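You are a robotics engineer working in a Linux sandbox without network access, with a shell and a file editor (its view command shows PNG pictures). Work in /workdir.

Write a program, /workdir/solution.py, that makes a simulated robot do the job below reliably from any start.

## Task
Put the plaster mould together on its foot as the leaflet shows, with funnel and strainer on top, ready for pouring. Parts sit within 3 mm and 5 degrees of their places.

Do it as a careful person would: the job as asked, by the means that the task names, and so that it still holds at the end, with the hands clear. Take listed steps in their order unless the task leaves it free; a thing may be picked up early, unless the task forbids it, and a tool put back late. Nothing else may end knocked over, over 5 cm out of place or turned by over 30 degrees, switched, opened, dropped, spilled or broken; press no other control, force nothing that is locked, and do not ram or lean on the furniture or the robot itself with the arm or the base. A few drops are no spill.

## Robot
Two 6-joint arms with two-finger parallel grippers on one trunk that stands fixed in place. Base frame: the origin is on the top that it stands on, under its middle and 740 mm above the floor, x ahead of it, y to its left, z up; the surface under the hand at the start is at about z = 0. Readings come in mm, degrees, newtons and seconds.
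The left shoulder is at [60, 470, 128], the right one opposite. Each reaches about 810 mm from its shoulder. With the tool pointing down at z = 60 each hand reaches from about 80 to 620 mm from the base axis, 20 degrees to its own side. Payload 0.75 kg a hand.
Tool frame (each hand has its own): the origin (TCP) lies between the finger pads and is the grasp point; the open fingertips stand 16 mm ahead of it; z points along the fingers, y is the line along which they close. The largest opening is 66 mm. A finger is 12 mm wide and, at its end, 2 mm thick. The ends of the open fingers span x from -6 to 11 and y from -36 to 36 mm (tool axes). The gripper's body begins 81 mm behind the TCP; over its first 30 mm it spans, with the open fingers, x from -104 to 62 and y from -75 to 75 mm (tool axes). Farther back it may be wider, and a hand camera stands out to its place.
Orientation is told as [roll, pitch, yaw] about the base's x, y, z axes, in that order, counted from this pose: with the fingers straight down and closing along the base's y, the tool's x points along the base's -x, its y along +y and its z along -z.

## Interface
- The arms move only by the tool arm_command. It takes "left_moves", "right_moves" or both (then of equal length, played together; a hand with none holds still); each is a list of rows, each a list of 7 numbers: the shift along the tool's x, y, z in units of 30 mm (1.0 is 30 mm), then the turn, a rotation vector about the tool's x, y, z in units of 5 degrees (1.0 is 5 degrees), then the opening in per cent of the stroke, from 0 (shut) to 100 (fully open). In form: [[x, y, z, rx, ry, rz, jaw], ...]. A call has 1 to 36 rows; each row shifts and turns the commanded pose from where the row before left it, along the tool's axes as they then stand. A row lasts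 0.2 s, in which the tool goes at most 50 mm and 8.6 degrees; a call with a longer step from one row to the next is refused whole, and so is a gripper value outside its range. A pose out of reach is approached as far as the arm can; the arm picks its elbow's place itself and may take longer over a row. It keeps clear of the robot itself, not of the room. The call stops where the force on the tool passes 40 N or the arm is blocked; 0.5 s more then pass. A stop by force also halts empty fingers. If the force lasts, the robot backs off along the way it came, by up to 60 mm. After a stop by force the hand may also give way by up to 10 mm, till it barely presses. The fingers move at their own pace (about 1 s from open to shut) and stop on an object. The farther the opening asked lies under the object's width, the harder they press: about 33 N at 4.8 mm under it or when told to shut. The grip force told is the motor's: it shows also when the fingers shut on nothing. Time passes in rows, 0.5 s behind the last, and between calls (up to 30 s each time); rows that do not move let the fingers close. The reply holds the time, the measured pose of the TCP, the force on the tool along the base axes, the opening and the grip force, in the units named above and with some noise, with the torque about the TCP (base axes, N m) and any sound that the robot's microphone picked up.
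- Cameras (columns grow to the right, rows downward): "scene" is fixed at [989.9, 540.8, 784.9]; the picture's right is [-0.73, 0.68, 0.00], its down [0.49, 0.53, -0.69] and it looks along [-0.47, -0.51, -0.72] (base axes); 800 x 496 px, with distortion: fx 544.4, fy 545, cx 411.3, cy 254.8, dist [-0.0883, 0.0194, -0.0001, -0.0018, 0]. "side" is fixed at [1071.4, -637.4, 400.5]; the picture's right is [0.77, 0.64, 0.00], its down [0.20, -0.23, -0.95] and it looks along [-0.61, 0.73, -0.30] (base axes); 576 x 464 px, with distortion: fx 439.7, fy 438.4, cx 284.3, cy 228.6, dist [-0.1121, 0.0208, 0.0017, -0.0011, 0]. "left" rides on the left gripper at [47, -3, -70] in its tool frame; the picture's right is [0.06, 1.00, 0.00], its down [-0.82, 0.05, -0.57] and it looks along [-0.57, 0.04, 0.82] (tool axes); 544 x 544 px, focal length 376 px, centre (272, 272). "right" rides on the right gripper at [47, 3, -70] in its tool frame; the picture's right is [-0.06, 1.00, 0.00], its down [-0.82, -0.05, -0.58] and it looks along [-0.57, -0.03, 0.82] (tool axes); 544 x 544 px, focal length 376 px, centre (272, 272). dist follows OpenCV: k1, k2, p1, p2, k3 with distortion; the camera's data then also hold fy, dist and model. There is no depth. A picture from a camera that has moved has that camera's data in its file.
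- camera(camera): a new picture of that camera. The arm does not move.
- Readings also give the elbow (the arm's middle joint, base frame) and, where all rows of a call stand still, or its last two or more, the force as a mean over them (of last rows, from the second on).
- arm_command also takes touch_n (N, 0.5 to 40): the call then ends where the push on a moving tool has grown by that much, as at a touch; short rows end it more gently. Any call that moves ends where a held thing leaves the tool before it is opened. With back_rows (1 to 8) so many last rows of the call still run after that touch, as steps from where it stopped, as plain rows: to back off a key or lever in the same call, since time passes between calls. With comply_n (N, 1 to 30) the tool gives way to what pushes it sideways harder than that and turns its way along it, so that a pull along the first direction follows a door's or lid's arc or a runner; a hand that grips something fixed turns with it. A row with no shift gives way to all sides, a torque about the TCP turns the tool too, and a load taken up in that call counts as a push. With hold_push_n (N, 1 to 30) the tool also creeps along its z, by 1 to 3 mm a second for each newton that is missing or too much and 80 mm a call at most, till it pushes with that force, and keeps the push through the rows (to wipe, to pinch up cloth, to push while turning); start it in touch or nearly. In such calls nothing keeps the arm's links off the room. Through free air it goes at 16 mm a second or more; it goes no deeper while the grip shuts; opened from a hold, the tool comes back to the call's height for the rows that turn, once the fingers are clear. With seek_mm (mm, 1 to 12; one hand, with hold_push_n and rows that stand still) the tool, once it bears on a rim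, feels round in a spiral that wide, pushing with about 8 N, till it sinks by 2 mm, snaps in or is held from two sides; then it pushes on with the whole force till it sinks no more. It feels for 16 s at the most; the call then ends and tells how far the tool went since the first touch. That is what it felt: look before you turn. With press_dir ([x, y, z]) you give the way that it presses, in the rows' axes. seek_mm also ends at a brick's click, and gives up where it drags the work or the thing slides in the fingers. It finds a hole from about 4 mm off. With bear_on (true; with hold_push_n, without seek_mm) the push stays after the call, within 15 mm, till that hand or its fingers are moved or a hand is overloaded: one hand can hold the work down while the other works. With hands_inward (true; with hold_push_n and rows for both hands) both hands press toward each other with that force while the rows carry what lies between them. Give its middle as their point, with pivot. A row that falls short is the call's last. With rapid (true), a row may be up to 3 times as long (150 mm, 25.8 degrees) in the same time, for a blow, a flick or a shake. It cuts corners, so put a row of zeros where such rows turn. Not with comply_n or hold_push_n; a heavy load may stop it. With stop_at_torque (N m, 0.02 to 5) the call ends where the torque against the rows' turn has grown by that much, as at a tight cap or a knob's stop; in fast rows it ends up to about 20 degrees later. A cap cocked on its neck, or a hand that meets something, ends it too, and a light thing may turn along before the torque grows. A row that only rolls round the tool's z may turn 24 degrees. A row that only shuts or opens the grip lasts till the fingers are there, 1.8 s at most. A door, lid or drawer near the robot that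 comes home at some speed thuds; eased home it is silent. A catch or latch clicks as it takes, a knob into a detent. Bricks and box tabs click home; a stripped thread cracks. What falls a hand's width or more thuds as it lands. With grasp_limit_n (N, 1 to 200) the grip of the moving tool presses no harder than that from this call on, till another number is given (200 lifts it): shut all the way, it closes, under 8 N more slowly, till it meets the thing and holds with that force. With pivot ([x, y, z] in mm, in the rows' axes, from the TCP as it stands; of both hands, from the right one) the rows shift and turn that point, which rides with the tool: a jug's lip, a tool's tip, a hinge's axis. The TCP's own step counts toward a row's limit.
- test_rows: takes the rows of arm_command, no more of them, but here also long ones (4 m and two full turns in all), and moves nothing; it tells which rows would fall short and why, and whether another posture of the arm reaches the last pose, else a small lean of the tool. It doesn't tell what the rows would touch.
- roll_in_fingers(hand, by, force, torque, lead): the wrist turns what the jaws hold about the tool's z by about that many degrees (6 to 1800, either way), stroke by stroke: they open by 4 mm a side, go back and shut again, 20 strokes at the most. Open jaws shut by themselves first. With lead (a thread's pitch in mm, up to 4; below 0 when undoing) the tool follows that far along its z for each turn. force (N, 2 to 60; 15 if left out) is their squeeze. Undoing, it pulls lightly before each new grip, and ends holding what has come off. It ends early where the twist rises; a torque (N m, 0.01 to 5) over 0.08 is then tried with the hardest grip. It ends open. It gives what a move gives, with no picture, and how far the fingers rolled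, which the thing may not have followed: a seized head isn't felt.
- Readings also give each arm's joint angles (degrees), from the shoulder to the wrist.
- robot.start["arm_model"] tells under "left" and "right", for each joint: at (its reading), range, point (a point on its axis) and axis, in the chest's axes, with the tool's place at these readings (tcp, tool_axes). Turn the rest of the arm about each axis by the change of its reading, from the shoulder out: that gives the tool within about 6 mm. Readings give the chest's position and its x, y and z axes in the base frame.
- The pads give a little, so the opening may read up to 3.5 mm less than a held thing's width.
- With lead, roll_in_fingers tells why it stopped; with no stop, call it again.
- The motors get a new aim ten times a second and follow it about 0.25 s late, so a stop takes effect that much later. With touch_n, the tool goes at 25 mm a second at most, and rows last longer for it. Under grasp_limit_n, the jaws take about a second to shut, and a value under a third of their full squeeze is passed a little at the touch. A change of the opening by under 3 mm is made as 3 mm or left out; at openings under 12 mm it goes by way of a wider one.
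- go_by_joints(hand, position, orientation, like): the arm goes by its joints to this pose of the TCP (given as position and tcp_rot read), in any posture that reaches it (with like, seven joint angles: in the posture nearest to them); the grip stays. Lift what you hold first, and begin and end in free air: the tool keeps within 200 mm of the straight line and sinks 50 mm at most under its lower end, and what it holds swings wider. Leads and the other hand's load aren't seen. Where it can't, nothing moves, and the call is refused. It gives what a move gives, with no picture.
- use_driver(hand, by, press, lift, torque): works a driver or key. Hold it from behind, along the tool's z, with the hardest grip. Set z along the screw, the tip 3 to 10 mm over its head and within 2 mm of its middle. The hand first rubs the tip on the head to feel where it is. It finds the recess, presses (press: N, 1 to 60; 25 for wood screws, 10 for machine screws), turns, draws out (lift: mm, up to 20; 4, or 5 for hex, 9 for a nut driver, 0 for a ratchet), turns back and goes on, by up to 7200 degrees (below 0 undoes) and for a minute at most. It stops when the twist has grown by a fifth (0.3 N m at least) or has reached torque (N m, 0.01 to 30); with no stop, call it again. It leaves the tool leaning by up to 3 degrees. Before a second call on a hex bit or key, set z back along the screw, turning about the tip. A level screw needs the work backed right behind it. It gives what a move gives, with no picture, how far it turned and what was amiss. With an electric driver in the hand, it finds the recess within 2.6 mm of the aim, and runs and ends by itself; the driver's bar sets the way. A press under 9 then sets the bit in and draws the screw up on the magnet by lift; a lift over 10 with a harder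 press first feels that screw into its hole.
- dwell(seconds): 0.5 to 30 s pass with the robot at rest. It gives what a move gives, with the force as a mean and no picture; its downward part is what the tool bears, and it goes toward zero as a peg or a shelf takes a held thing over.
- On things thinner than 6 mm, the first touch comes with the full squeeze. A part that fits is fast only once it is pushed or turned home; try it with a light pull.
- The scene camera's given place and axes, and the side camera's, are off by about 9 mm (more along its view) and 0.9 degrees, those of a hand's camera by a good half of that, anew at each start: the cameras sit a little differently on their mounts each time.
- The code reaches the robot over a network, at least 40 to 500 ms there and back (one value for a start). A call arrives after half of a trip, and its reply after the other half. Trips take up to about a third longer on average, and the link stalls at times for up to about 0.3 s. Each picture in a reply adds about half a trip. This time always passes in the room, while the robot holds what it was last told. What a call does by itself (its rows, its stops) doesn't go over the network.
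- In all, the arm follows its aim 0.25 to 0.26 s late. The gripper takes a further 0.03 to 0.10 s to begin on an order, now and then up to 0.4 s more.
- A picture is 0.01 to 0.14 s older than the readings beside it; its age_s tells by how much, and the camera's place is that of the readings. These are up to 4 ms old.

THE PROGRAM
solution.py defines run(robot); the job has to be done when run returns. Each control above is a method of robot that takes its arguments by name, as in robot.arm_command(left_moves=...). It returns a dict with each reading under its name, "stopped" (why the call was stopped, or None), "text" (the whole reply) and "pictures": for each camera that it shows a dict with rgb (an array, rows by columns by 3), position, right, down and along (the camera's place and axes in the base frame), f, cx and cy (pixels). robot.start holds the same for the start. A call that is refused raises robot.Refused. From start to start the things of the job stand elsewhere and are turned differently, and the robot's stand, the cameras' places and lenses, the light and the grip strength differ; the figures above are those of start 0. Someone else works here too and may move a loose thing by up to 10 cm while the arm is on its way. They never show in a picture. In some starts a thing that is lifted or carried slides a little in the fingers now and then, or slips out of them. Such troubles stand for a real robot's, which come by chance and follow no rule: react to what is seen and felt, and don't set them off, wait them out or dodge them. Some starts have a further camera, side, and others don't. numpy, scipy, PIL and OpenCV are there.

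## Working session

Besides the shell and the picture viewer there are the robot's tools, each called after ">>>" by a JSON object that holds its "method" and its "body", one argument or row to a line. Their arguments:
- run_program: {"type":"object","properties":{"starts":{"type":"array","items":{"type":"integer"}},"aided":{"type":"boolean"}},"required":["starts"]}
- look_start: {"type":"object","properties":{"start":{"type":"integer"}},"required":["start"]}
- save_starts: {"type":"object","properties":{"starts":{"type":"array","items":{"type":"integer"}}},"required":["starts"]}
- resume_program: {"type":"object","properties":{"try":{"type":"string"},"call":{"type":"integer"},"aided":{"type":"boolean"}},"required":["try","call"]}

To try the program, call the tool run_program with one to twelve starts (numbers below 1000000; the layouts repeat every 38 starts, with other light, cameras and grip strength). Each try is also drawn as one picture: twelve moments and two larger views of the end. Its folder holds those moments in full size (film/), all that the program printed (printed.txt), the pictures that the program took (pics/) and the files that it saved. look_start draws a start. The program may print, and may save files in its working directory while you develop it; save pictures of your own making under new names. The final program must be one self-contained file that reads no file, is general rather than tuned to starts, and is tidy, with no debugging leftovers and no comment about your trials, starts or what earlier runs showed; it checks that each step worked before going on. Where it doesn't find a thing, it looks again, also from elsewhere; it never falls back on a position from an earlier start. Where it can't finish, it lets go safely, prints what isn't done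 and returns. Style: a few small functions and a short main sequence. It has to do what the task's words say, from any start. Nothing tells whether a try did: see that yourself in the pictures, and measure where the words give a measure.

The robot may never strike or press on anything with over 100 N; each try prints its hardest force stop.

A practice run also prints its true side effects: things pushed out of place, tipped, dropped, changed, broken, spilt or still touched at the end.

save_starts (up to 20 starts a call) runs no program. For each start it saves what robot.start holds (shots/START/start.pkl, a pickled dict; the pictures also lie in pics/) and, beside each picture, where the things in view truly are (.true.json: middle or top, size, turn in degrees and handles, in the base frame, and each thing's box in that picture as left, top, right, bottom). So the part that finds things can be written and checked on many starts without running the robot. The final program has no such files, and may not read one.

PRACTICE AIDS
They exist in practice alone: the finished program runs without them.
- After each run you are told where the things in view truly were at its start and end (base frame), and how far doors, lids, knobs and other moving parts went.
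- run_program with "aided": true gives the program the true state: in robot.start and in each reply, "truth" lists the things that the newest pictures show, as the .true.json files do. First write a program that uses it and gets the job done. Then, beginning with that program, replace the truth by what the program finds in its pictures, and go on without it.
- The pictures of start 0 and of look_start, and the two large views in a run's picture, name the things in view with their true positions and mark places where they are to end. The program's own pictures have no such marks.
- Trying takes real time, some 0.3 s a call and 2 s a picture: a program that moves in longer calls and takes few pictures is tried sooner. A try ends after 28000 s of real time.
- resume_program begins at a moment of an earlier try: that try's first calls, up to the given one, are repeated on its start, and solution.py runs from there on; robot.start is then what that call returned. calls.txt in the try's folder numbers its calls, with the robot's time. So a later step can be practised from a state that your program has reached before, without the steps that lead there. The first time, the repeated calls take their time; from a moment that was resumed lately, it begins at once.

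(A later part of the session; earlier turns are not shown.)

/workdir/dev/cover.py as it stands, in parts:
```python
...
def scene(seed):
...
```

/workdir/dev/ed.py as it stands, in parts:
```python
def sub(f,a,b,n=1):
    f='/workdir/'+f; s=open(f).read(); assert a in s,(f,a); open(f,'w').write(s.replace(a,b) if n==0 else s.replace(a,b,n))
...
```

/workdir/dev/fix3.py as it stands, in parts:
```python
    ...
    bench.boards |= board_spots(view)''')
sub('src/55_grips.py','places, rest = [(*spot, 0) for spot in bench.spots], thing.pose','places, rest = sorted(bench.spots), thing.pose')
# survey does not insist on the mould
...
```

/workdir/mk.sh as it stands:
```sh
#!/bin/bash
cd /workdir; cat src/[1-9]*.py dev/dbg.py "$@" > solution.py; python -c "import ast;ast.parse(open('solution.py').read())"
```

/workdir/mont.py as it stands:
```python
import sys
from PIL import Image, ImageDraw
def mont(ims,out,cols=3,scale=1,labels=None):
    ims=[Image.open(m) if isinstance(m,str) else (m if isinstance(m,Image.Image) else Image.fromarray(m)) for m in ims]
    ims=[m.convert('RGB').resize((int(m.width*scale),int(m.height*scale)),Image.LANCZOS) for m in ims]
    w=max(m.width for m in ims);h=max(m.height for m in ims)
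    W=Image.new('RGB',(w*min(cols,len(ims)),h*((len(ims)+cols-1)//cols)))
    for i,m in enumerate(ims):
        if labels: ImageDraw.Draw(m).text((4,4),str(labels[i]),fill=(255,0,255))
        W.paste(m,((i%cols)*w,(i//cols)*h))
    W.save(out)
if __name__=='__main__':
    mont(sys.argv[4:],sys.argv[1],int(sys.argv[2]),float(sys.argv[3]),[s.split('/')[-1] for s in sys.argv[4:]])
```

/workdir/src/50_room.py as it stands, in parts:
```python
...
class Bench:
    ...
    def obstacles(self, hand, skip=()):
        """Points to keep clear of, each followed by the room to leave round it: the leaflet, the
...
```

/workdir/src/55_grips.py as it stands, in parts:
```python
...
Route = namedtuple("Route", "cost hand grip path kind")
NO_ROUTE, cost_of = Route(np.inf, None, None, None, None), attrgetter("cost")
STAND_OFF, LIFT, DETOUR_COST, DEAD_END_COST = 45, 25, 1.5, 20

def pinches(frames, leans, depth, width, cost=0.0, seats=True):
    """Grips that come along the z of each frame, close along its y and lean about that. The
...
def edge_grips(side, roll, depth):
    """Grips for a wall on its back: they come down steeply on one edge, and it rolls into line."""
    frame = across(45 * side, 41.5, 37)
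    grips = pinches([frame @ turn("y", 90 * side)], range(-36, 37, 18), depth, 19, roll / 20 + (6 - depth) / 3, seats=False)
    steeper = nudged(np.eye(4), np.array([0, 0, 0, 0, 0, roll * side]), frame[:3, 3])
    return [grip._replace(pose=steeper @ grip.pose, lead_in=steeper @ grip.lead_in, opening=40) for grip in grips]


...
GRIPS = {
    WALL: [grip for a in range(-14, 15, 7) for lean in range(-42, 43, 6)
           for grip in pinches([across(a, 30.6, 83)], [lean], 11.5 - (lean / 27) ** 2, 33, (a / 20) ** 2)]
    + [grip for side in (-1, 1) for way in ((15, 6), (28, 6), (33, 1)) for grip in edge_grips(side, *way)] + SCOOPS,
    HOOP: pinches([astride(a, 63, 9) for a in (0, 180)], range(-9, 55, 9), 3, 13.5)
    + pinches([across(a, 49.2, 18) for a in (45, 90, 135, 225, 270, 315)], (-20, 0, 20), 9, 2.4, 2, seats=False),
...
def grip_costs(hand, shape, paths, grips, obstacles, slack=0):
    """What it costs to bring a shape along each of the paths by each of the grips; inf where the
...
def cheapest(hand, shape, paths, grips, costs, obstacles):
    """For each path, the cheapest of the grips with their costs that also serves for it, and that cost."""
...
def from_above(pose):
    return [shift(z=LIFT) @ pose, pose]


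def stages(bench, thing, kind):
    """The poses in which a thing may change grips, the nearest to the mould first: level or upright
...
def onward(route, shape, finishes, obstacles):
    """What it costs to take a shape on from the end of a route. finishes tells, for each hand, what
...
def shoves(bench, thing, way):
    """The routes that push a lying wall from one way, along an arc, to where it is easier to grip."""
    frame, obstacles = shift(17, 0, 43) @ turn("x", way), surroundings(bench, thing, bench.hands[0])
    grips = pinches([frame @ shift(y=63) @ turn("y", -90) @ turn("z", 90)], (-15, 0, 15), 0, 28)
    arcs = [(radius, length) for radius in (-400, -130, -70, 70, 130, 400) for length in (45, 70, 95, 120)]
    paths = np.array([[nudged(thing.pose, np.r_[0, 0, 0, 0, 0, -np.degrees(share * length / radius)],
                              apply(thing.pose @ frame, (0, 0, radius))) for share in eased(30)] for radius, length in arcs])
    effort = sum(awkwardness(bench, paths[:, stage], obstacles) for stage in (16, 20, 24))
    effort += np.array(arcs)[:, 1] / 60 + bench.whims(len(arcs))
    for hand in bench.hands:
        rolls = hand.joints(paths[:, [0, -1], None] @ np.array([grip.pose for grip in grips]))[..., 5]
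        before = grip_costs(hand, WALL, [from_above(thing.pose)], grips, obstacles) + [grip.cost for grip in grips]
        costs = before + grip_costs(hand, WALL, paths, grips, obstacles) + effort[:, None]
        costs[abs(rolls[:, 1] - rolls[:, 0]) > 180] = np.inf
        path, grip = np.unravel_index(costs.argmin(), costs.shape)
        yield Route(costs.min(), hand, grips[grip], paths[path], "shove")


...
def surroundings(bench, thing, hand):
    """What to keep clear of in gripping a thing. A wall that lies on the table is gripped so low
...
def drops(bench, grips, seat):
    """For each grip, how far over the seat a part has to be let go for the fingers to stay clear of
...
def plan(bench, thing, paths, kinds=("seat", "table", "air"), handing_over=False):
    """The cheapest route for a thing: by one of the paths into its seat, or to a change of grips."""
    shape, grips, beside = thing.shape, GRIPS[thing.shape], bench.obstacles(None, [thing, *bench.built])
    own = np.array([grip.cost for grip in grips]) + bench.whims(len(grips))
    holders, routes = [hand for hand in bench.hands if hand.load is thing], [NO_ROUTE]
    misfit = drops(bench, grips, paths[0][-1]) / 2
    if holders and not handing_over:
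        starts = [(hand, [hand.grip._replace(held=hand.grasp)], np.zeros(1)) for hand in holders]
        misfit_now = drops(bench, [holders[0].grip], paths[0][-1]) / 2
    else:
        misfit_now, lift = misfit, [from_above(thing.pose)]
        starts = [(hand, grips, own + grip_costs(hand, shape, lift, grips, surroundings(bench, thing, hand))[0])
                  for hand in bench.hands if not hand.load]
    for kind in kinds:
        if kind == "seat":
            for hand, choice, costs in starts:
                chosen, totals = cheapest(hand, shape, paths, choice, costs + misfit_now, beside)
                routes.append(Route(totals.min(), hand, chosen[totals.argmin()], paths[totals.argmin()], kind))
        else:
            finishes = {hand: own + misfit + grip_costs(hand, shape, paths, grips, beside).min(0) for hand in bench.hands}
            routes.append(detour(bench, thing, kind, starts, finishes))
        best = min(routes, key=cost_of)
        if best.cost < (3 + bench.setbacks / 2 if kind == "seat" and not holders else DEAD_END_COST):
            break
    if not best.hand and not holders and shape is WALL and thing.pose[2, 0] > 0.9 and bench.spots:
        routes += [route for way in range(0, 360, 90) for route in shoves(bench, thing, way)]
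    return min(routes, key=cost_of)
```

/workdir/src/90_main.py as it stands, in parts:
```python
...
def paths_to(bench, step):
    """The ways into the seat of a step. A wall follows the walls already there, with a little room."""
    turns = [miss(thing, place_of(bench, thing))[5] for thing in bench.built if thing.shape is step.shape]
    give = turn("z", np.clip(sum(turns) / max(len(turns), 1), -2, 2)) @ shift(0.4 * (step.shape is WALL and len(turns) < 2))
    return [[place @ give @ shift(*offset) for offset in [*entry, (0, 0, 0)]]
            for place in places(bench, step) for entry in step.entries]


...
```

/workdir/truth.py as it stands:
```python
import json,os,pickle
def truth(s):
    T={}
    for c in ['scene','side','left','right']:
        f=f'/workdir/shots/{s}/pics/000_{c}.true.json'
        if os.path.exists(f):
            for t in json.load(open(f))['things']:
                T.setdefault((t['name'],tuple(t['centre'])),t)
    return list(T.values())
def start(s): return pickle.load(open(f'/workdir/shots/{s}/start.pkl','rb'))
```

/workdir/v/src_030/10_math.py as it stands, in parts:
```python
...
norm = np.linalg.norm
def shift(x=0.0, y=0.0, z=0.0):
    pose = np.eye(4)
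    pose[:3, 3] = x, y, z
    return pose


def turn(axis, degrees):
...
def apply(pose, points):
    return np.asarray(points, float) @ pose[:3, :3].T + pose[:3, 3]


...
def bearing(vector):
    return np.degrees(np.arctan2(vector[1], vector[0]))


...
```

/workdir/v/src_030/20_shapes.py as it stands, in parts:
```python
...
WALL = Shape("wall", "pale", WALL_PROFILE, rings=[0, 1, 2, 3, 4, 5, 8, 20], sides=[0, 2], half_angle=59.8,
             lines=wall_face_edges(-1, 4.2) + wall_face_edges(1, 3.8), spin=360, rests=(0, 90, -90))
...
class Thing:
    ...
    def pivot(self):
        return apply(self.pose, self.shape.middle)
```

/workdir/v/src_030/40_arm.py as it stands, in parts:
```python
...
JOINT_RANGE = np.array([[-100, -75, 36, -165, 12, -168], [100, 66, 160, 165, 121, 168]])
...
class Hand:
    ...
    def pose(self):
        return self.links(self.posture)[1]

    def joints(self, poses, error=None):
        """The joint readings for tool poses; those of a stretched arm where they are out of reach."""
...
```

```bash
cd /workdir; python - <<'EOF'
import sys; sys.path.insert(0,'dev')
from ed import *
f='src/55_grips.py'
sub(f,'range(-36, 37, 18), depth, 19, roll / 20 + (6 - depth) / 3','range(-60, 61, 12), depth, 19, abs(roll) / 20 + (6 - depth) / 3')
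sub(f,'((15, 6), (28, 6), (33, 1))','((0, 6), (15, 6), (28, 6), (33, 1))')
EOF
cd dev; export OMP_NUM_THREADS=1; python cover.py 1000 1060; python cover.py 1500 1600
```

```text
1003 FAIL up built 0 m -58.0 [  81. -167.   31.] -11 ['none']
1005 FAIL up built 0 m -13.0 [113. -56.  21.] -156 ['none']
1024 FAIL up built 0 m -10.0 [  18. -249.   31.] -110 ['none']
1044 FAIL up built 0 m -58.0 [  47. -259.   31.] -123 ['none']
up 56 / 60 shoved 0
down 0 / 0 shoved 0
1517 FAIL up built 0 m -10.0 [130.   8.  21.] -76 ['none']
1519 FAIL up built 0 m -10.0 [ 93. -84.  21.] -152 ['none']
1524 FAIL up built 1 m -10.0 [126.  53.  21.] 110 ['none']
1525 FAIL up built 1 m 90.0 [102.  71.  21.] -58 ['none']
1536 FAIL up built 1 m -58.0 [125.  74.  21.] 165 ['none']
1542 FAIL up built 2 m 40.0 [131. -37.  21.] -127 ['none']
1552 FAIL up built 2 m 90.0 [123. -49.  21.] -80 ['none']
1555 FAIL up built 1 m -10.0 [135. -12.  21.] -119 ['none']
1566 FAIL up built 2 m -13.0 [114. -76.  21.] 119 ['none']
1568 FAIL up built 1 m -58.0 [119. -26.  21.] -102 ['none']
1572 FAIL up built 0 m -58.0 [-143.  -34.   21.] 74 ['none']
1579 FAIL up built 0 m -58.0 [ 94. -67.  21.] 50 ['none']
1592 FAIL up built 1 m 40.0 [-133.   -7.   21.] -69 ['table r 26.3']
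1594 FAIL up built 2 m -10.0 [110.  86.  21.] 141 ['none']
1596 FAIL up built 2 m 90.0 [144. -19.  21.] -129 ['none']
1599 FAIL up built 2 m -13.0 [133.  12.  21.] 105 ['none']
up 84 / 100 shoved 0
down 0 / 0 shoved 0
```

```bash
cd /workdir; cat > dev/t47.py <<'EOF'
from cover import *
for seed in map(int,sys.argv[1:]):
    b,w,st,up,k,spots,g,onb=scene(seed); G=[x for x in GRIPS[WALL] if not x.seats]; out=[]
    for h in b.hands:
        far=np.array([[0,0,9000,0.]]); lift=[from_above(w.pose)]
        a=grip_costs(h,WALL,lift,G,far)[0]; c=grip_costs(h,WALL,lift,G,surroundings(b,w,h))[0]
        J=h.joints(w.pose@np.array([x.pose for x in G[:-4]])); m=np.minimum(J-JOINT_RANGE[0],JOINT_RANGE[1]-J); i=m.min(1).argmax()
        out.append('%s reach %d clear %d best q %s'%(h.side[0],np.isfinite(a).sum(),np.isfinite(c).sum(),J[i].round()))
    near=min((norm((t.pivot-w.pivot)[:2]),t.shape.name) for t in b.things if t is not w)
    print(seed,w.pivot.round(),round(bearing(w.pose[:3,2])),'%.0f %s'%near,*out)
EOF
cd dev; python t47.py 1003 1005 1024 1044 1517 1519 1524 1525 1536 1542 1552 1555 1566 1568 1572 1579 1594 1596 1599
```

```text
1003 [ 551. -225.   31.] -11 179 wall l reach 0 clear 0 best q [-69.  72.  27.  71.  78. -46.] r reach 48 clear 34 best q [23. 28. 87.  4. 48. 33.]
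1005 [583. -69.  21.] -156 125 foot l reach 3 clear 0 best q [-47.  56.  50.  24.  26. -98.] r reach 12 clear 6 best q [ 28.  46.  69.  43.  32. -17.]
1024 [ 488. -259.   31.] -110 127 wall l reach 0 clear 0 best q [-53.  73.  27. -68.  36. 126.] r reach 65 clear 35 best q [ 34.  23.  94. -12.  56. -29.]
1044 [ 517. -317.   31.] -123 111 wall l reach 0 clear 0 best q [-50.  73.  27. -71.  50. 134.] r reach 64 clear 29 best q [ 29.  24.  94. -18.  55. -18.]
1517 [600.  -2.  21.] -76 130 foot l reach 9 clear 0 best q [ -36.   50.   62.  -46.   31. -102.] r reach 10 clear 0 best q [  33.   52.   67.   81.   34. -153.]
1519 [563. -94.  21.] -152 125 foot l reach 4 clear 0 best q [-48.  58.  46.   4.  30.  97.] r reach 19 clear 6 best q [  46.   43.   70.  -33.   39. -145.]
1524 [596.  43.  21.] 110 136 foot l reach 13 clear 0 best q [ -39.   48.   63.  -10.   31. -137.] r reach 5 clear 0 best q [ 46.  53.  55. -14.  26. 120.]
1525 [572. 161.  21.] -58 124 foot l reach 34 clear 7 best q [-42.  38.  77.  33.  48.   0.] r reach 0 clear 0 best q [ 66.  73.  27. -67.  98. 153.]
1536 [595.  16.  21.] 165 143 foot l reach 7 clear 2 best q [-34.  51.  58. -24.  28. -12.] r reach 7 clear 0 best q [ 48.  52.  66. -83.  27. 151.]
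1542 [601.   3.  21.] -127 137 foot l reach 12 clear 0 best q [ -45.   49.   63.   37.   30. -130.] r reach 2 clear 0 best q [ 44.  53.  55.  -4.  23. -12.]
1552 [593.  41.  21.] -80 132 foot l reach 17 clear 0 best q [-32.  45.  71. -55.  35.  93.] r reach 4 clear 0 best q [  39.   55.   60.   77.   25. -143.]
1555 [605. -22.  21.] -119 136 foot l reach 7 clear 0 best q [ -45.   52.   56.   22.   30. -121.] r reach 6 clear 0 best q [ 46.  53.  54. -28.  32.  -6.]
1566 [584. -89.  21.] 119 135 foot l reach 0 clear 0 best q [-48.  63.  43. -23.  15.  40.] r reach 40 clear 20 best q [ 37.  40.  73.  -7.  37. -77.]
1568 [589. -84.  21.] -102 119 foot l reach 1 clear 0 best q [-44.  57.  51. -35.  20. 101.] r reach 21 clear 0 best q [ 33.  43.  71.  30.  36. 112.]
1572 [327. -92.  21.] 74 150 foot l reach 27 clear 0 best q [ -64.   39.   73.  -11.   43. -129.] r reach 62 clear 30 best q [ 44.  26.  93.  19.  58. -38.]
1579 [ 564. -125.   21.] 50 113 foot l reach 0 clear 0 best q [-60.  73.  27.  57. 124. -69.] r reach 26 clear 12 best q [ 39.  37.  76. -10.  42.  -7.]
1594 [580.  76.  21.] 141 139 wall l reach 16 clear 3 best q [-44.  46.  64.  21.  36. -14.] r reach 6 clear 0 best q [  45.   58.   46.    8.   32. -101.]
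1596 [614.  71.  21.] -129 146 foot l reach 19 clear 1 best q [-44.  45.  73.  58.  33.  33.] r reach 0 clear 0 best q [47. 68. 34. -9. 18. -4.]
1599 [603.  -1.  21.] 105 131 foot l reach 7 clear 0 best q [ -44.   52.   57.    4.   26. -141.] r reach 11 clear 0 best q [ 48.  52.  57. -39.  38. 147.]
```

```bash
cd /workdir; cat > dev/t48.py <<'EOF'
from cover import *
for seed in map(int,sys.argv[1:]):
    b,w,st,up,k,spots,g,onb=scene(seed); G=GRIPS[WALL]; paths=paths_to(b,st); beside=b.obstacles(None,[w,*b.built])
    own=np.array([x.cost for x in G]); misfit=drops(b,G,paths[0][-1])/2
    fin={h:own+misfit+grip_costs(h,WALL,paths,G,beside).min(0) for h in b.hands}
    print(seed,'step',st.azimuth,'m',b.middle,'finishes',[np.isfinite(c).sum() for c in fin.values()])
    for h in b.hands:
        c=own+grip_costs(h,WALL,[from_above(w.pose)],G,surroundings(b,w,h))[0]
        if not np.isfinite(c).any(): continue
        for kind in ('table','air'):
            P=[from_above(p) for p in stages(b,w,kind)]; ob=b.obstacles(None,[w]); ch,tot=cheapest(h,WALL,P,G,c,ob)
            on=[onward(Route(0,h,ch[i],P[i],kind),WALL,fin,ob) for i in np.flatnonzero(np.isfinite(tot))]
            print('  ',h.side,np.isfinite(c).sum(),kind,len(P),np.isfinite(tot).sum(),np.isfinite(on).sum())
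EOF
cd dev; python t48.py 1003 1024 1044 1525 1566 1572 1579
```

```text
1003 step 120 m -58.0 finishes [np.int64(0), np.int64(51)]
   right 34 table 480 0 0
   right 34 air 560 293 0
1024 step 120 m -10.0 finishes [np.int64(0), np.int64(35)]
   right 35 table 480 0 0
   right 35 air 560 222 0
1044 step 120 m -58.0 finishes [np.int64(0), np.int64(51)]
   right 29 table 480 0 0
   right 29 air 560 180 0
1525 step 240 m 90.0 finishes [np.int64(51), np.int64(0)]
   left 7 table 480 0 0
   left 7 air 392 97 0
1566 step 0 m -13.0 finishes [np.int64(3), np.int64(6)]
   right 20 table 480 0 0
   right 20 air 392 80 0
1572 step 120 m -58.0 finishes [np.int64(0), np.int64(51)]
   right 30 table 480 0 0
   right 30 air 560 183 0
1579 step 120 m -58.0 finishes [np.int64(0), np.int64(51)]
   right 12 table 480 0 0
   right 12 air 560 124 0
```

```bash
cd /workdir; python - <<'EOF'
import sys; sys.path.insert(0,'dev')
from ed import *
f='src/55_grips.py'
sub(f,'''            finishes = {hand: own + misfit + grip_costs(hand, shape, paths, grips, beside).min(0) for hand in bench.hands}
''','''            most = SECOND_DETOUR_COST if kind == "air" else np.inf
            finishes = {hand: own + misfit + grip_costs(hand, shape, paths, grips, beside).min(0, initial=most)
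                        for hand in bench.hands}
''')
sub(f,'STAND_OFF, LIFT, DETOUR_COST, DEAD_END_COST = 45, 25, 1.5, 20','STAND_OFF, LIFT = 45, 25\nDETOUR_COST, SECOND_DETOUR_COST, DEAD_END_COST = 1.5, 6, 20')
EOF
cd dev; export OMP_NUM_THREADS=1; time python cover.py 1000 1060; python cover.py 1500 1600;  python cover.py 2000 2040; python cover.py 2500 2540
```

```text
up 60 / 60 shoved 0
down 0 / 0 shoved 0
1517 FAIL up built 0 m -10.0 [130.   8.  21.] -76 ['none']
1524 FAIL up built 1 m -10.0 [126.  53.  21.] 110 ['none']
1542 FAIL up built 2 m 40.0 [131. -37.  21.] -127 ['none']
1552 FAIL up built 2 m 90.0 [123. -49.  21.] -80 ['none']
1555 FAIL up built 1 m -10.0 [135. -12.  21.] -119 ['none']
1568 FAIL up built 1 m -58.0 [119. -26.  21.] -102 ['none']
1599 FAIL up built 2 m -13.0 [133.  12.  21.] 105 ['none']
up 93 / 100 shoved 0
down 0 / 0 shoved 0
2000 FAIL down built 1 m -58.0 [119. -77.  21.] 13 ['none']
2001 FAIL down built 1 m 40.0 [130.  35.  21.] -101 ['none']
2004 FAIL down built 1 m -10.0 [127.   8.  21.] -144 ['none']
2013 ok down built 0 m -13.0 [-103.   82.   21.] 122 ['shove l 13.9', 'BUMP', 'air r 11.3']
2018 FAIL down built 1 m -10.0 [117. -15.  21.] -88 ['none']
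2019 FAIL down built 0 m -10.0 [115.  50.  21.] 45 ['none']
2022 FAIL down built 0 m -10.0 [  17. -182.   31.] 58 ['shove r 8.2', 'shove r 48.9', 'none']
2025 FAIL down built 2 m -13.0 [122. -73.  21.] -157 ['none']
2026 FAIL down built 0 m -10.0 [120.  76.  21.] 49 ['none']
2029 FAIL down built 2 m -58.0 [-137.   18.   21.] -49 ['none']
2031 FAIL down built 1 m -10.0 [121. -32.  21.] 57 ['none']
2036 FAIL down built 2 m 90.0 [  87. -273.   31.] 129 ['table r 27.9']
2039 FAIL down built 1 m -10.0 [ 106. -199.   31.] -68 ['shove r 16.2', 'shove r 9.9', 'none']
up 0 / 0 shoved 0
down 28 / 40 shoved 10
2500 FAIL down built 2 m -10.0 [113. -63.  21.] 168 ['none']
2502 FAIL down built 2 m -10.0 [146.  16.  21.] 16 ['none']
2503 FAIL down built 0 m -10.0 [120. -73.  21.] -152 ['none']
2505 FAIL down built 0 m 40.0 [126. -43.  21.] -165 ['none']
2506 FAIL down built 2 m -10.0 [122.  23.  21.] 114 ['none']
2507 FAIL down built 0 m -10.0 [149.   7.  21.] 128 ['none']
2508 FAIL down built 1 m -58.0 [145.   5.  21.] -80 ['none']
2509 FAIL down built 1 m -10.0 [134.   4.  21.] 139 ['none']
2510 FAIL down built 0 m -58.0 [118.  73.  21.] 76 ['none']
2511 FAIL down built 0 m 40.0 [130.  43.  21.] 125 ['none']
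2512 FAIL down built 1 m 90.0 [-137.   48.   21.] 64 ['shove l 8.0', 'shove l 7.9', 'shove l 15.9', 'shove r 9.8']
2514 FAIL down built 1 m -10.0 [114.  12.  21.] -174 ['none']
2515 FAIL down built 0 m 90.0 [138.  -8.  21.] 161 ['none']
2516 FAIL down built 1 m -10.0 [129.  58.  21.] 51 ['none']
2518 FAIL down built 1 m -10.0 [86. 77. 21.] 40 ['none']
2519 FAIL down built 2 m -10.0 [127.  36.  21.] -43 ['none']
2521 FAIL down built 0 m -10.0 [136. -22.  21.] -144 ['none']
2522 FAIL down built 2 m -10.0 [116.  55.  21.] 33 ['none']
2523 FAIL down built 2 m -10.0 [142.  41.  21.] 11 ['none']
2528 FAIL down built 1 m -10.0 [-134.   49.   21.] 134 ['none']
2529 FAIL down built 2 m 90.0 [-131.  -18.   21.] -164 ['shove l 21.6', 'shove r 13.2', 'shove l 12.5', 'shove r 13.4']
2531 FAIL down built 2 m -10.0 [ -26. -146.   31.] 0 ['shove r 3.6', 'shove r 21.2', 'shove r 24.5', 'BUMP', 'shove r 32.8', 'BUMP']
2533 ok down built 2 m -58.0 [-96.  75.  21.] -66 ['shove l 18.9', 'BUMP', 'shove l 15.0', 'BUMP', 'air l 10.0']
2534 FAIL down built 0 m -10.0 [104. -79.  21.] 134 ['none']
2535 FAIL down built 1 m -10.0 [115. -66.  21.] 134 ['none']
2536 ok down built 1 m -13.0 [-108.   93.   21.] 66 ['shove l 13.5', 'BUMP', 'air r 10.0']
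2537 FAIL down built 0 m -13.0 [112. -48.  21.] -9 ['none']
2538 FAIL down built 1 m -13.0 [131.  64.  21.] -101 ['none']
2539 FAIL down built 1 m -58.0 [140.  -9.  21.] 38 ['none']
up 0 / 0 shoved 0
down 13 / 40 shoved 13
real	1m5.760s
user	2m7.530s
sys	0m0.319s
```

```bash
cd /workdir; cat > dev/t49.py <<'EOF'
from lib import *
frame = shift(17, 0, 43)
for g,l in zip(pinches([frame @ shift(y=63) @ turn("y", -90) @ turn("z", 90)], (-15, 0, 30), 0, 28)[::2],(-15,0,30)): print(l,g.pose[:3,2],g.pose[:3,1],apply(g.pose,(3.6,0,16)))
print(WALL.rests[2])
EOF
cd dev; python t49.py
```

```text
-15 [-0.97 -0.26  0.  ] [-0.  0. -1.] [17. 63. 43.]
0 [-1.  0.  0.] [-0.  0. -1.] [17. 63. 43.]
30 [-0.87  0.5   0.  ] [-0.  0. -1.] [17. 63. 43.]
[[ 0.    0.   -1.   45.05]
 [ 0.    1.    0.    0.  ]
 [ 1.    0.    0.   -8.29]
 [ 0.    0.    0.    1.  ]]
```

```bash
cd /workdir; python - <<'EOF'
import sys; sys.path.insert(0,'dev')
from ed import *
f='src/55_grips.py'
sub(f,'(-15, 0, 15), 0, 28)','range(-45, 16, 15), 0, 28)')
EOF
cd dev; export OMP_NUM_THREADS=1;  python cover.py 2000 2040 | cut -c1-130; python cover.py 2500 2540 | cut -c1-130
```

```text
2000 FAIL down built 1 m -58.0 [119. -77.  21.] 13 ['none']
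2001 FAIL down built 1 m 40.0 [130.  35.  21.] -101 ['none']
2004 FAIL down built 1 m -10.0 [127.   8.  21.] -144 ['none']
2013 ok down built 0 m -13.0 [-103.   82.   21.] 122 ['shove l 13.9', 'BUMP', 'air r 11.3']
2022 FAIL down built 0 m -10.0 [  17. -182.   31.] 58 ['shove r 8.2', 'shove r 48.9', 'none']
2025 FAIL down built 2 m -13.0 [122. -73.  21.] -157 ['none']
2026 FAIL down built 0 m -10.0 [120.  76.  21.] 49 ['none']
2029 FAIL down built 2 m -58.0 [-137.   18.   21.] -49 ['none']
2036 FAIL down built 2 m 90.0 [  87. -273.   31.] 129 ['table r 27.9']
2039 FAIL down built 1 m -10.0 [ 106. -199.   31.] -68 ['shove r 16.2', 'shove r 9.9', 'shove r 6.8', 'none']
up 0 / 0 shoved 0
down 31 / 40 shoved 13
2500 FAIL down built 2 m -10.0 [113. -63.  21.] 168 ['none']
2502 FAIL down built 2 m -10.0 [146.  16.  21.] 16 ['shove l 32.7', 'none']
2505 FAIL down built 0 m 40.0 [126. -43.  21.] -165 ['none']
2508 FAIL down built 1 m -58.0 [145.   5.  21.] -80 ['none']
2509 FAIL down built 1 m -10.0 [134.   4.  21.] 139 ['none']
2510 FAIL down built 0 m -58.0 [118.  73.  21.] 76 ['none']
2512 FAIL down built 1 m 90.0 [-137.   48.   21.] 64 ['shove l 8.0', 'shove l 7.9', 'shove l 15.9', 'shove r 9.8']
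2514 FAIL down built 1 m -10.0 [114.  12.  21.] -174 ['shove l 18.9', 'none']
2515 FAIL down built 0 m 90.0 [138.  -8.  21.] 161 ['none']
2516 FAIL down built 1 m -10.0 [129.  58.  21.] 51 ['none']
2518 FAIL down built 1 m -10.0 [86. 77. 21.] 40 ['none']
2519 FAIL down built 2 m -10.0 [127.  36.  21.] -43 ['shove l 24.3', 'shove l 29.4', 'none']
2520 FAIL down built 1 m -10.0 [-114.   59.   21.] 170 ['shove l 14.5', 'shove r 10.0', 'none']
2521 FAIL down built 0 m -10.0 [136. -22.  21.] -144 ['none']
2522 FAIL down built 2 m -10.0 [116.  55.  21.] 33 ['shove l 28.0', 'shove l 32.2', 'shove l 36.6', 'none']
2523 FAIL down built 2 m -10.0 [142.  41.  21.] 11 ['shove l 30.9', 'shove l 34.4', 'none']
2528 FAIL down built 1 m -10.0 [-134.   49.   21.] 134 ['shove l 18.8', 'shove l 22.4', 'shove l 13.7', 'shove r 13.9']
2529 FAIL down built 2 m 90.0 [-131.  -18.   21.] -164 ['shove l 21.6', 'shove r 13.2', 'shove l 12.5', 'shove r 13.4']
2531 FAIL down built 2 m -10.0 [ -26. -146.   31.] 0 ['shove r 3.6', 'shove r 21.2', 'shove r 24.5', 'BUMP', 'shove r 32.1', 'BUMP
2533 ok down built 2 m -58.0 [-96.  75.  21.] -66 ['shove l 18.9', 'BUMP', 'shove l 13.8', 'BUMP', 'shove l 18.2', 'BUMP', 'air l 
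2534 FAIL down built 0 m -10.0 [104. -79.  21.] 134 ['none']
2536 ok down built 1 m -13.0 [-108.   93.   21.] 66 ['shove l 13.5', 'BUMP', 'air r 10.0']
2537 FAIL down built 0 m -13.0 [112. -48.  21.] -9 ['shove r 28.5', 'shove r 29.7', 'shove r 42.2', 'none']
2538 FAIL down built 1 m -13.0 [131.  64.  21.] -101 ['none']
2539 FAIL down built 1 m -58.0 [140.  -9.  21.] 38 ['none']
up 0 / 0 shoved 0
down 17 / 40 shoved 25
```

```bash
cd /workdir; ./mk.sh
```

```text
(no output)
```

>>> {"method": "run_program", "body": {
  "starts": [200,201,202,203,204,205,206,207,208,209,210,211],
  "aided": true
}}

```text
start 200: the program ran to its end; ended at 545 s after 246 calls; force stops 0; side effects: none; picture: runs/031_start200/film.png
truly, at the start (base frame, mm): mould foot middle [470.0, -10.0, 15.0], turned 90.0 degrees; mould wall middle [591.0, -352.0, 55.0], turned 105.0 degrees; mould wall middle [497.0, -249.0, 55.0], turned -170.0 degrees; mould wall middle [394.0, -347.0, 55.0], turned 50.0 degrees; mould hoop middle [590.0, 245.0, 19.0], turned 100.0 degrees; pouring collar middle [510.0, 350.0, 25.0], turned 90.0 degrees; slip funnel middle [460.0, 225.0, 42.0], turned 180.0 degrees; slip strainer middle [370.0, 402.0, 21.0], turned 66.0 degrees; mould leaflet middle [171.0, -2.0, 133.0], turned 88.0 degrees; mould fittings board middle [495.0, 280.0, 5.0], turned 90.0 degrees; mould wall board middle [495.0, -300.0, 5.0], turned 90.0 degrees
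truly, at the end (base frame, mm): mould foot middle [471.0, -9.0, 15.0], turned 90.0 degrees; mould wall middle [499.0, -7.0, 65.0], turned -60.0 degrees; mould wall middle [455.0, 15.0, 65.0], turned 61.0 degrees; mould wall middle [458.0, -34.0, 65.0], turned -179.0 degrees; mould hoop middle [471.0, -9.0, 95.0], turned 90.0 degrees; pouring collar middle [471.0, -8.0, 119.0], turned 93.0 degrees; slip funnel middle [471.0, -7.0, 146.0], turned 20.0 degrees; slip strainer middle [471.0, 18.0, 178.0], turned 91.0 degrees; mould wall board middle [495.0, -300.0, 5.0], turned 90.0 degrees; mould fittings board middle [495.0, 280.0, 5.0], turned 90.0 degrees
The mould is ready for pouring.

start 201: the program ran to its end; ended at 541 s after 244 calls; force stops 0; side effects: none; picture: runs/031_start201/film.png
truly, at the start (base frame, mm): mould foot middle [470.0, -60.0, 15.0], turned 90.0 degrees; mould wall middle [594.0, -437.0, 55.0], turned -137.0 degrees; mould wall middle [497.0, -299.0, 55.0], turned -170.0 degrees; mould wall middle [394.0, -397.0, 55.0], turned 50.0 degrees; mould hoop middle [590.0, 195.0, 19.0], turned 100.0 degrees; pouring collar middle [510.0, 300.0, 25.0], turned 90.0 degrees; slip funnel middle [460.0, 175.0, 42.0], turned 180.0 degrees; slip strainer middle [329.0, 326.0, 21.0], turned -173.0 degrees; mould leaflet middle [179.0, -56.0, 133.0], turned 92.0 degrees; mould fittings board middle [495.0, 230.0, 5.0], turned 90.0 degrees; mould wall board middle [495.0, -350.0, 5.0], turned 90.0 degrees
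truly, at the end (base frame, mm): mould foot middle [470.0, -60.0, 15.0], turned 90.0 degrees; mould wall middle [498.0, -58.0, 65.0], turned -59.0 degrees; mould wall middle [454.0, -36.0, 65.0], turned 61.0 degrees; mould wall middle [458.0, -87.0, 65.0], turned -178.0 degrees; mould hoop middle [471.0, -60.0, 95.0], turned 91.0 degrees; pouring collar middle [471.0, -60.0, 119.0], turned 138.0 degrees; slip funnel middle [470.0, -59.0, 146.0], turned 36.0 degrees; slip strainer middle [471.0, -34.0, 178.0], turned 91.0 degrees; mould wall board middle [495.0, -350.0, 5.0], turned 90.0 degrees; mould fittings board middle [495.0, 230.0, 5.0], turned 90.0 degrees
Trouble: stopped in row 5 (left hand): the held thing left the tool
The mould is ready for pouring.

start 202: the program ran to its end; ended at 515 s after 232 calls; force stops 0; side effects: none; picture: runs/031_start202/film.png
truly, at the start (base frame, mm): mould foot middle [470.0, -10.0, 15.0], turned 90.0 degrees; mould wall middle [560.0, -392.0, 55.0], turned 163.0 degrees; mould wall middle [497.0, -249.0, 55.0], turned -170.0 degrees; mould wall middle [394.0, -347.0, 55.0], turned 50.0 degrees; mould hoop middle [590.0, 245.0, 19.0], turned 100.0 degrees; pouring collar middle [510.0, 350.0, 25.0], turned 90.0 degrees; slip funnel middle [460.0, 225.0, 42.0], turned 180.0 degrees; slip strainer middle [354.0, 315.0, 21.0], turned 97.0 degrees; mould leaflet middle [190.0, -10.0, 133.0], turned 90.0 degrees; mould fittings board middle [495.0, 280.0, 5.0], turned 90.0 degrees; mould wall board middle [495.0, -300.0, 5.0], turned 90.0 degrees
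truly, at the end (base frame, mm): mould foot middle [470.0, -10.0, 15.0], turned 90.0 degrees; mould wall middle [499.0, -8.0, 65.0], turned -59.0 degrees; mould wall middle [454.0, 15.0, 65.0], turned 61.0 degrees; mould wall middle [457.0, -35.0, 65.0], turned -180.0 degrees; mould hoop middle [470.0, -10.0, 95.0], turned 91.0 degrees; pouring collar middle [470.0, -10.0, 119.0], turned 89.0 degrees; slip funnel middle [470.0, -10.0, 146.0], turned 1.0 degrees; slip strainer middle [470.0, 16.0, 178.0], turned 91.0 degrees; mould wall board middle [495.0, -300.0, 5.0], turned 90.0 degrees; mould fittings board middle [495.0, 280.0, 5.0], turned 90.0 degrees
The mould is ready for pouring.

start 203: the program ran to its end; ended at 498 s after 228 calls; force stops 0; side effects: none; picture: runs/031_start203/film.png
truly, at the start (base frame, mm): mould foot middle [470.0, -10.0, 15.0], turned 90.0 degrees; mould wall middle [576.0, -403.0, 55.0], turned -155.0 degrees; mould wall middle [504.0, -258.0, 55.0], turned -171.0 degrees; mould wall middle [399.0, -353.0, 55.0], turned 49.0 degrees; mould hoop middle [590.0, 245.0, 19.0], turned 100.0 degrees; pouring collar middle [510.0, 350.0, 25.0], turned 90.0 degrees; slip funnel middle [460.0, 225.0, 42.0], turned 180.0 degrees; slip strainer middle [347.0, 387.0, 21.0], turned 53.0 degrees; mould leaflet middle [161.0, 4.0, 133.0], turned 88.0 degrees; mould fittings board middle [495.0, 280.0, 5.0], turned 90.0 degrees; mould wall board middle [501.0, -309.0, 5.0], turned 89.0 degrees
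truly, at the end (base frame, mm): mould foot middle [470.0, -10.0, 15.0], turned 90.0 degrees; mould wall middle [499.0, -8.0, 65.0], turned -61.0 degrees; mould wall middle [456.0, 15.0, 65.0], turned 59.0 degrees; mould wall middle [457.0, -35.0, 65.0], turned 180.0 degrees; mould hoop middle [472.0, -10.0, 95.0], turned 90.0 degrees; pouring collar middle [472.0, -8.0, 119.0], turned 88.0 degrees; slip funnel middle [472.0, -7.0, 146.0], turned -1.0 degrees; slip strainer middle [471.0, 16.0, 178.0], turned 90.0 degrees; mould fittings board middle [495.0, 280.0, 5.0], turned 90.0 degrees; mould wall board middle [501.0, -309.0, 5.0], turned 89.0 degrees
The mould is ready for pouring.

start 204: the program ran to its end; ended at 602 s after 255 calls; force stops 0; side effects: none; picture: runs/031_start204/film.png
truly, at the start (base frame, mm): mould foot middle [470.0, -10.0, 15.0], turned 90.0 degrees; mould wall middle [541.0, -406.0, 55.0], turned -169.0 degrees; mould wall middle [502.0, -252.0, 55.0], turned -170.0 degrees; mould wall middle [399.0, -349.0, 55.0], turned 50.0 degrees; mould hoop middle [590.0, 245.0, 19.0], turned 100.0 degrees; pouring collar middle [510.0, 350.0, 25.0], turned 90.0 degrees; slip funnel middle [460.0, 225.0, 42.0], turned 180.0 degrees; slip strainer middle [315.0, 329.0, 16.0], turned 159.0 degrees; mould leaflet middle [178.0, 19.0, 133.0], turned 88.0 degrees; mould wall board middle [500.0, -303.0, 5.0], turned 90.0 degrees; mould fittings board middle [495.0, 280.0, 5.0], turned 90.0 degrees
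truly, at the end (base frame, mm): mould foot middle [470.0, -10.0, 15.0], turned 90.0 degrees; mould wall middle [499.0, -8.0, 65.0], turned -60.0 degrees; mould wall middle [455.0, 14.0, 65.0], turned 60.0 degrees; mould wall middle [458.0, -36.0, 65.0], turned -180.0 degrees; mould hoop middle [470.0, -10.0, 95.0], turned 90.0 degrees; pouring collar middle [470.0, -10.0, 119.0], turned 90.0 degrees; slip funnel middle [471.0, -10.0, 146.0], turned 0.0 degrees; slip strainer middle [470.0, 16.0, 178.0], turned 90.0 degrees; mould wall board middle [500.0, -303.0, 5.0], turned 90.0 degrees; mould fittings board middle [495.0, 280.0, 5.0], turned 90.0 degrees
Trouble: no clear way for the left arm
The mould is ready for pouring.

start 205: the program ran to its end; ended at 545 s after 249 calls; force stops 0; side effects: none; picture: runs/031_start205/film.png
truly, at the start (base frame, mm): mould foot middle [470.0, -10.0, 15.0], turned 90.0 degrees; mould wall middle [611.0, -397.0, 55.0], turned -134.0 degrees; mould wall middle [497.0, -249.0, 55.0], turned -170.0 degrees; mould wall middle [394.0, -347.0, 55.0], turned 50.0 degrees; mould hoop middle [632.0, 336.0, 19.0], turned 117.0 degrees; pouring collar middle [510.0, 350.0, 25.0], turned 90.0 degrees; slip funnel middle [460.0, 225.0, 42.0], turned 180.0 degrees; slip strainer middle [298.0, 362.0, 13.0], turned 173.0 degrees; mould leaflet middle [176.0, -4.0, 133.0], turned 91.0 degrees; mould fittings board middle [495.0, 280.0, 5.0], turned 90.0 degrees; mould wall board middle [495.0, -300.0, 5.0], turned 90.0 degrees
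truly, at the end (base frame, mm): mould foot middle [470.0, -10.0, 15.0], turned 90.0 degrees; mould wall middle [499.0, -8.0, 65.0], turned -59.0 degrees; mould wall middle [454.0, 14.0, 65.0], turned 61.0 degrees; mould wall middle [457.0, -36.0, 65.0], turned 180.0 degrees; mould hoop middle [471.0, -10.0, 95.0], turned 90.0 degrees; pouring collar middle [470.0, -10.0, 119.0], turned 90.0 degrees; slip funnel middle [470.0, -9.0, 146.0], turned 1.0 degrees; slip strainer middle [469.0, 16.0, 178.0], turned 90.0 degrees; mould wall board middle [495.0, -300.0, 5.0], turned 90.0 degrees; mould fittings board middle [495.0, 280.0, 5.0], turned 90.0 degrees
The mould is ready for pouring.

start 206: the program ran to its end; ended at 590 s after 282 calls; force stops 0; side effects: none; picture: runs/031_start206/film.png
truly, at the start (base frame, mm): mould foot middle [470.0, -10.0, 15.0], turned 90.0 degrees; mould wall middle [558.0, -479.0, 21.0], turned 159.0 degrees; mould wall middle [497.0, -249.0, 55.0], turned -170.0 degrees; mould wall middle [394.0, -347.0, 55.0], turned 50.0 degrees; mould hoop middle [590.0, 245.0, 19.0], turned 100.0 degrees; pouring collar middle [510.0, 350.0, 25.0], turned 90.0 degrees; slip funnel middle [460.0, 225.0, 42.0], turned 180.0 degrees; slip strainer middle [384.0, 372.0, 21.0], turned 65.0 degrees; mould leaflet middle [173.0, -4.0, 133.0], turned 90.0 degrees; mould fittings board middle [495.0, 280.0, 5.0], turned 90.0 degrees; mould wall board middle [495.0, -300.0, 5.0], turned 90.0 degrees
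truly, at the end (base frame, mm): mould foot middle [470.0, -10.0, 15.0], turned 90.0 degrees; mould wall middle [498.0, -8.0, 65.0], turned -59.0 degrees; mould wall middle [454.0, 14.0, 65.0], turned 61.0 degrees; mould wall middle [458.0, -36.0, 65.0], turned -180.0 degrees; mould hoop middle [471.0, -10.0, 95.0], turned 91.0 degrees; pouring collar middle [471.0, -10.0, 119.0], turned 90.0 degrees; slip funnel middle [471.0, -9.0, 146.0], turned 19.0 degrees; slip strainer middle [470.0, 16.0, 178.0], turned 91.0 degrees; mould wall board middle [495.0, -300.0, 5.0], turned 90.0 degrees; mould fittings board middle [495.0, 280.0, 5.0], turned 90.0 degrees
Trouble: the wall cannot be brought over its seat
The mould is ready for pouring.

start 207: the program ran to its end; ended at 710 s after 318 calls; force stops 0; side effects: none; picture: runs/031_start207/film.png
truly, at the start (base frame, mm): mould foot middle [470.0, -10.0, 15.0], turned 90.0 degrees; mould wall middle [591.0, -352.0, 55.0], turned 105.0 degrees; mould wall middle [497.0, -249.0, 55.0], turned -170.0 degrees; mould wall middle [394.0, -347.0, 55.0], turned 50.0 degrees; mould hoop middle [592.0, 249.0, 19.0], turned 98.0 degrees; pouring collar middle [515.0, 356.0, 25.0], turned 88.0 degrees; slip funnel middle [461.0, 233.0, 42.0], turned 178.0 degrees; slip strainer middle [366.0, 419.0, 19.0], turned -104.0 degrees; mould leaflet middle [176.0, 3.0, 133.0], turned 89.0 degrees; mould wall board middle [495.0, -300.0, 5.0], turned 90.0 degrees
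truly, at the end (base frame, mm): mould foot middle [470.0, -10.0, 15.0], turned 90.0 degrees; mould wall middle [499.0, -7.0, 65.0], turned -59.0 degrees; mould wall middle [453.0, 14.0, 65.0], turned 61.0 degrees; mould wall middle [458.0, -36.0, 65.0], turned -179.0 degrees; mould hoop middle [470.0, -9.0, 95.0], turned 90.0 degrees; pouring collar middle [470.0, -11.0, 119.0], turned 88.0 degrees; slip funnel middle [470.0, -10.0, 146.0], turned 28.0 degrees; slip strainer middle [470.0, 16.0, 178.0], turned 90.0 degrees; mould wall board middle [495.0, -300.0, 5.0], turned 90.0 degrees; mould fittings board middle [498.0, 287.0, 5.0], turned 88.0 degrees
Trouble: stopped in row 18 (right hand): the held thing left the tool
The mould is ready for pouring.

start 208: the program ran to its end; ended at 843 s after 315 calls; force stops 0; side effects: none; picture: runs/031_start208/film.png
truly, at the start (base frame, mm): mould foot middle [470.0, 90.0, 15.0], turned 90.0 degrees; mould wall middle [606.0, -303.0, 55.0], turned 53.0 degrees; mould wall middle [510.0, -299.0, 55.0], turned 78.0 degrees; mould wall middle [394.0, -247.0, 55.0], turned 50.0 degrees; mould hoop middle [590.0, 345.0, 19.0], turned 100.0 degrees; pouring collar middle [510.0, 450.0, 25.0], turned 90.0 degrees; slip funnel middle [460.0, 325.0, 42.0], turned 180.0 degrees; slip strainer middle [332.0, 497.0, 21.0], turned 115.0 degrees; mould leaflet middle [190.0, 90.0, 133.0], turned 90.0 degrees; mould wall board middle [495.0, -200.0, 5.0], turned 90.0 degrees; mould fittings board middle [495.0, 380.0, 5.0], turned 90.0 degrees
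truly, at the end (base frame, mm): mould foot middle [470.0, 90.0, 15.0], turned 90.0 degrees; mould wall middle [498.0, 91.0, 65.0], turned -60.0 degrees; mould wall middle [457.0, 64.0, 65.0], turned 179.0 degrees; mould wall middle [454.0, 114.0, 65.0], turned 60.0 degrees; mould hoop middle [470.0, 90.0, 95.0], turned 91.0 degrees; pouring collar middle [470.0, 89.0, 119.0], turned 153.0 degrees; slip funnel middle [470.0, 90.0, 146.0], turned 17.0 degrees; slip strainer middle [469.0, 115.0, 178.0], turned 90.0 degrees; mould fittings board middle [495.0, 380.0, 5.0], turned 90.0 degrees; mould wall board middle [495.0, -200.0, 5.0], turned 90.0 degrees; mould leaflet middle [190.0, 90.0, 133.0], turned 90.0 degrees
The mould is ready for pouring.

start 209: the program ran to its end; ended at 737 s after 288 calls; force stops 0; side effects: none; picture: runs/031_start209/film.png
truly, at the start (base frame, mm): mould foot middle [473.0, -13.0, 15.0], turned 91.0 degrees; mould wall middle [576.0, -484.0, 20.0], turned 24.0 degrees; mould wall middle [497.0, -249.0, 55.0], turned -170.0 degrees; mould wall middle [394.0, -347.0, 55.0], turned 50.0 degrees; mould hoop middle [619.0, 355.0, 19.0], turned 82.0 degrees; pouring collar middle [510.0, 350.0, 25.0], turned 90.0 degrees; slip funnel middle [460.0, 225.0, 42.0], turned 180.0 degrees; slip strainer middle [404.0, 365.0, 21.0], turned 93.0 degrees; mould leaflet middle [169.0, 16.0, 133.0], turned 92.0 degrees; mould wall board middle [495.0, -300.0, 5.0], turned 90.0 degrees; mould fittings board middle [495.0, 280.0, 5.0], turned 90.0 degrees
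truly, at the end (base frame, mm): mould foot middle [473.0, -13.0, 15.0], turned 91.0 degrees; mould wall middle [502.0, -11.0, 65.0], turned -59.0 degrees; mould wall middle [458.0, 11.0, 65.0], turned 61.0 degrees; mould wall middle [461.0, -38.0, 65.0], turned -180.0 degrees; mould hoop middle [473.0, -13.0, 95.0], turned 90.0 degrees; pouring collar middle [474.0, -13.0, 119.0], turned 91.0 degrees; slip funnel middle [474.0, -12.0, 146.0], turned -87.0 degrees; slip strainer middle [473.0, 14.0, 178.0], turned 92.0 degrees; mould wall board middle [495.0, -300.0, 5.0], turned 90.0 degrees; mould fittings board middle [495.0, 280.0, 5.0], turned 90.0 degrees
Trouble: the hoop does not lie as it seemed
Trouble: the funnel is not where it was
The mould is ready for pouring.

start 210: the program ran to its end; ended at 773 s after 301 calls; force stops 0; side effects: none; picture: runs/031_start210/film.png
truly, at the start (base frame, mm): mould foot middle [470.0, -10.0, 15.0], turned 90.0 degrees; mould wall middle [537.0, -401.0, 55.0], turned -175.0 degrees; mould wall middle [497.0, -249.0, 55.0], turned -170.0 degrees; mould wall middle [394.0, -347.0, 55.0], turned 50.0 degrees; mould hoop middle [590.0, 245.0, 19.0], turned 100.0 degrees; pouring collar middle [510.0, 350.0, 25.0], turned 90.0 degrees; slip funnel middle [460.0, 225.0, 42.0], turned 180.0 degrees; slip strainer middle [357.0, 384.0, 21.0], turned 93.0 degrees; mould leaflet middle [178.0, 17.0, 133.0], turned 92.0 degrees; mould wall board middle [495.0, -300.0, 5.0], turned 90.0 degrees; mould fittings board middle [495.0, 280.0, 5.0], turned 90.0 degrees
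truly, at the end (base frame, mm): mould foot middle [471.0, -10.0, 15.0], turned 90.0 degrees; mould wall middle [500.0, -7.0, 65.0], turned -59.0 degrees; mould wall middle [454.0, 14.0, 65.0], turned 62.0 degrees; mould wall middle [458.0, -35.0, 65.0], turned -179.0 degrees; mould hoop middle [471.0, -9.0, 95.0], turned 91.0 degrees; pouring collar middle [471.0, -9.0, 119.0], turned -64.0 degrees; slip funnel middle [471.0, -8.0, 146.0], turned 17.0 degrees; slip strainer middle [471.0, 17.0, 178.0], turned 91.0 degrees; mould wall board middle [495.0, -300.0, 5.0], turned 90.0 degrees; mould fittings board middle [494.0, 265.0, 5.0], turned 90.0 degrees
Trouble: stopped in row 6 (left hand): the held thing left the tool
Trouble: the hoop does not lie as it seemed
Trouble: the collar is not where it was
The mould is ready for pouring.

start 211: the program ran to its end; ended at 639 s after 274 calls; force stops 0; side effects: none; picture: runs/031_start211/film.png
truly, at the start (base frame, mm): mould foot middle [470.0, -10.0, 15.0], turned 90.0 degrees; mould wall middle [597.0, -407.0, 55.0], turned -159.0 degrees; mould wall middle [497.0, -249.0, 55.0], turned -170.0 degrees; mould wall middle [394.0, -347.0, 55.0], turned 50.0 degrees; mould hoop middle [590.0, 245.0, 19.0], turned 100.0 degrees; pouring collar middle [510.0, 350.0, 25.0], turned 90.0 degrees; slip funnel middle [460.0, 225.0, 42.0], turned 180.0 degrees; slip strainer middle [359.0, 358.0, 21.0], turned 176.0 degrees; mould leaflet middle [183.0, -9.0, 133.0], turned 89.0 degrees; mould fittings board middle [495.0, 280.0, 5.0], turned 90.0 degrees; mould wall board middle [495.0, -300.0, 5.0], turned 90.0 degrees
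truly, at the end (base frame, mm): mould foot middle [471.0, -8.0, 15.0], turned 89.0 degrees; mould wall middle [500.0, -7.0, 65.0], turned -61.0 degrees; mould wall middle [456.0, 16.0, 65.0], turned 60.0 degrees; mould wall middle [458.0, -34.0, 65.0], turned -180.0 degrees; mould hoop middle [471.0, -7.0, 95.0], turned 90.0 degrees; pouring collar middle [471.0, -8.0, 119.0], turned 180.0 degrees; slip funnel middle [470.0, -8.0, 146.0], turned 90.0 degrees; slip strainer middle [471.0, 18.0, 178.0], turned 91.0 degrees; mould fittings board middle [495.0, 280.0, 5.0], turned 90.0 degrees; mould wall board middle [495.0, -300.0, 5.0], turned 90.0 degrees
Trouble: the wall is not where it was
The mould is ready for pouring.
```

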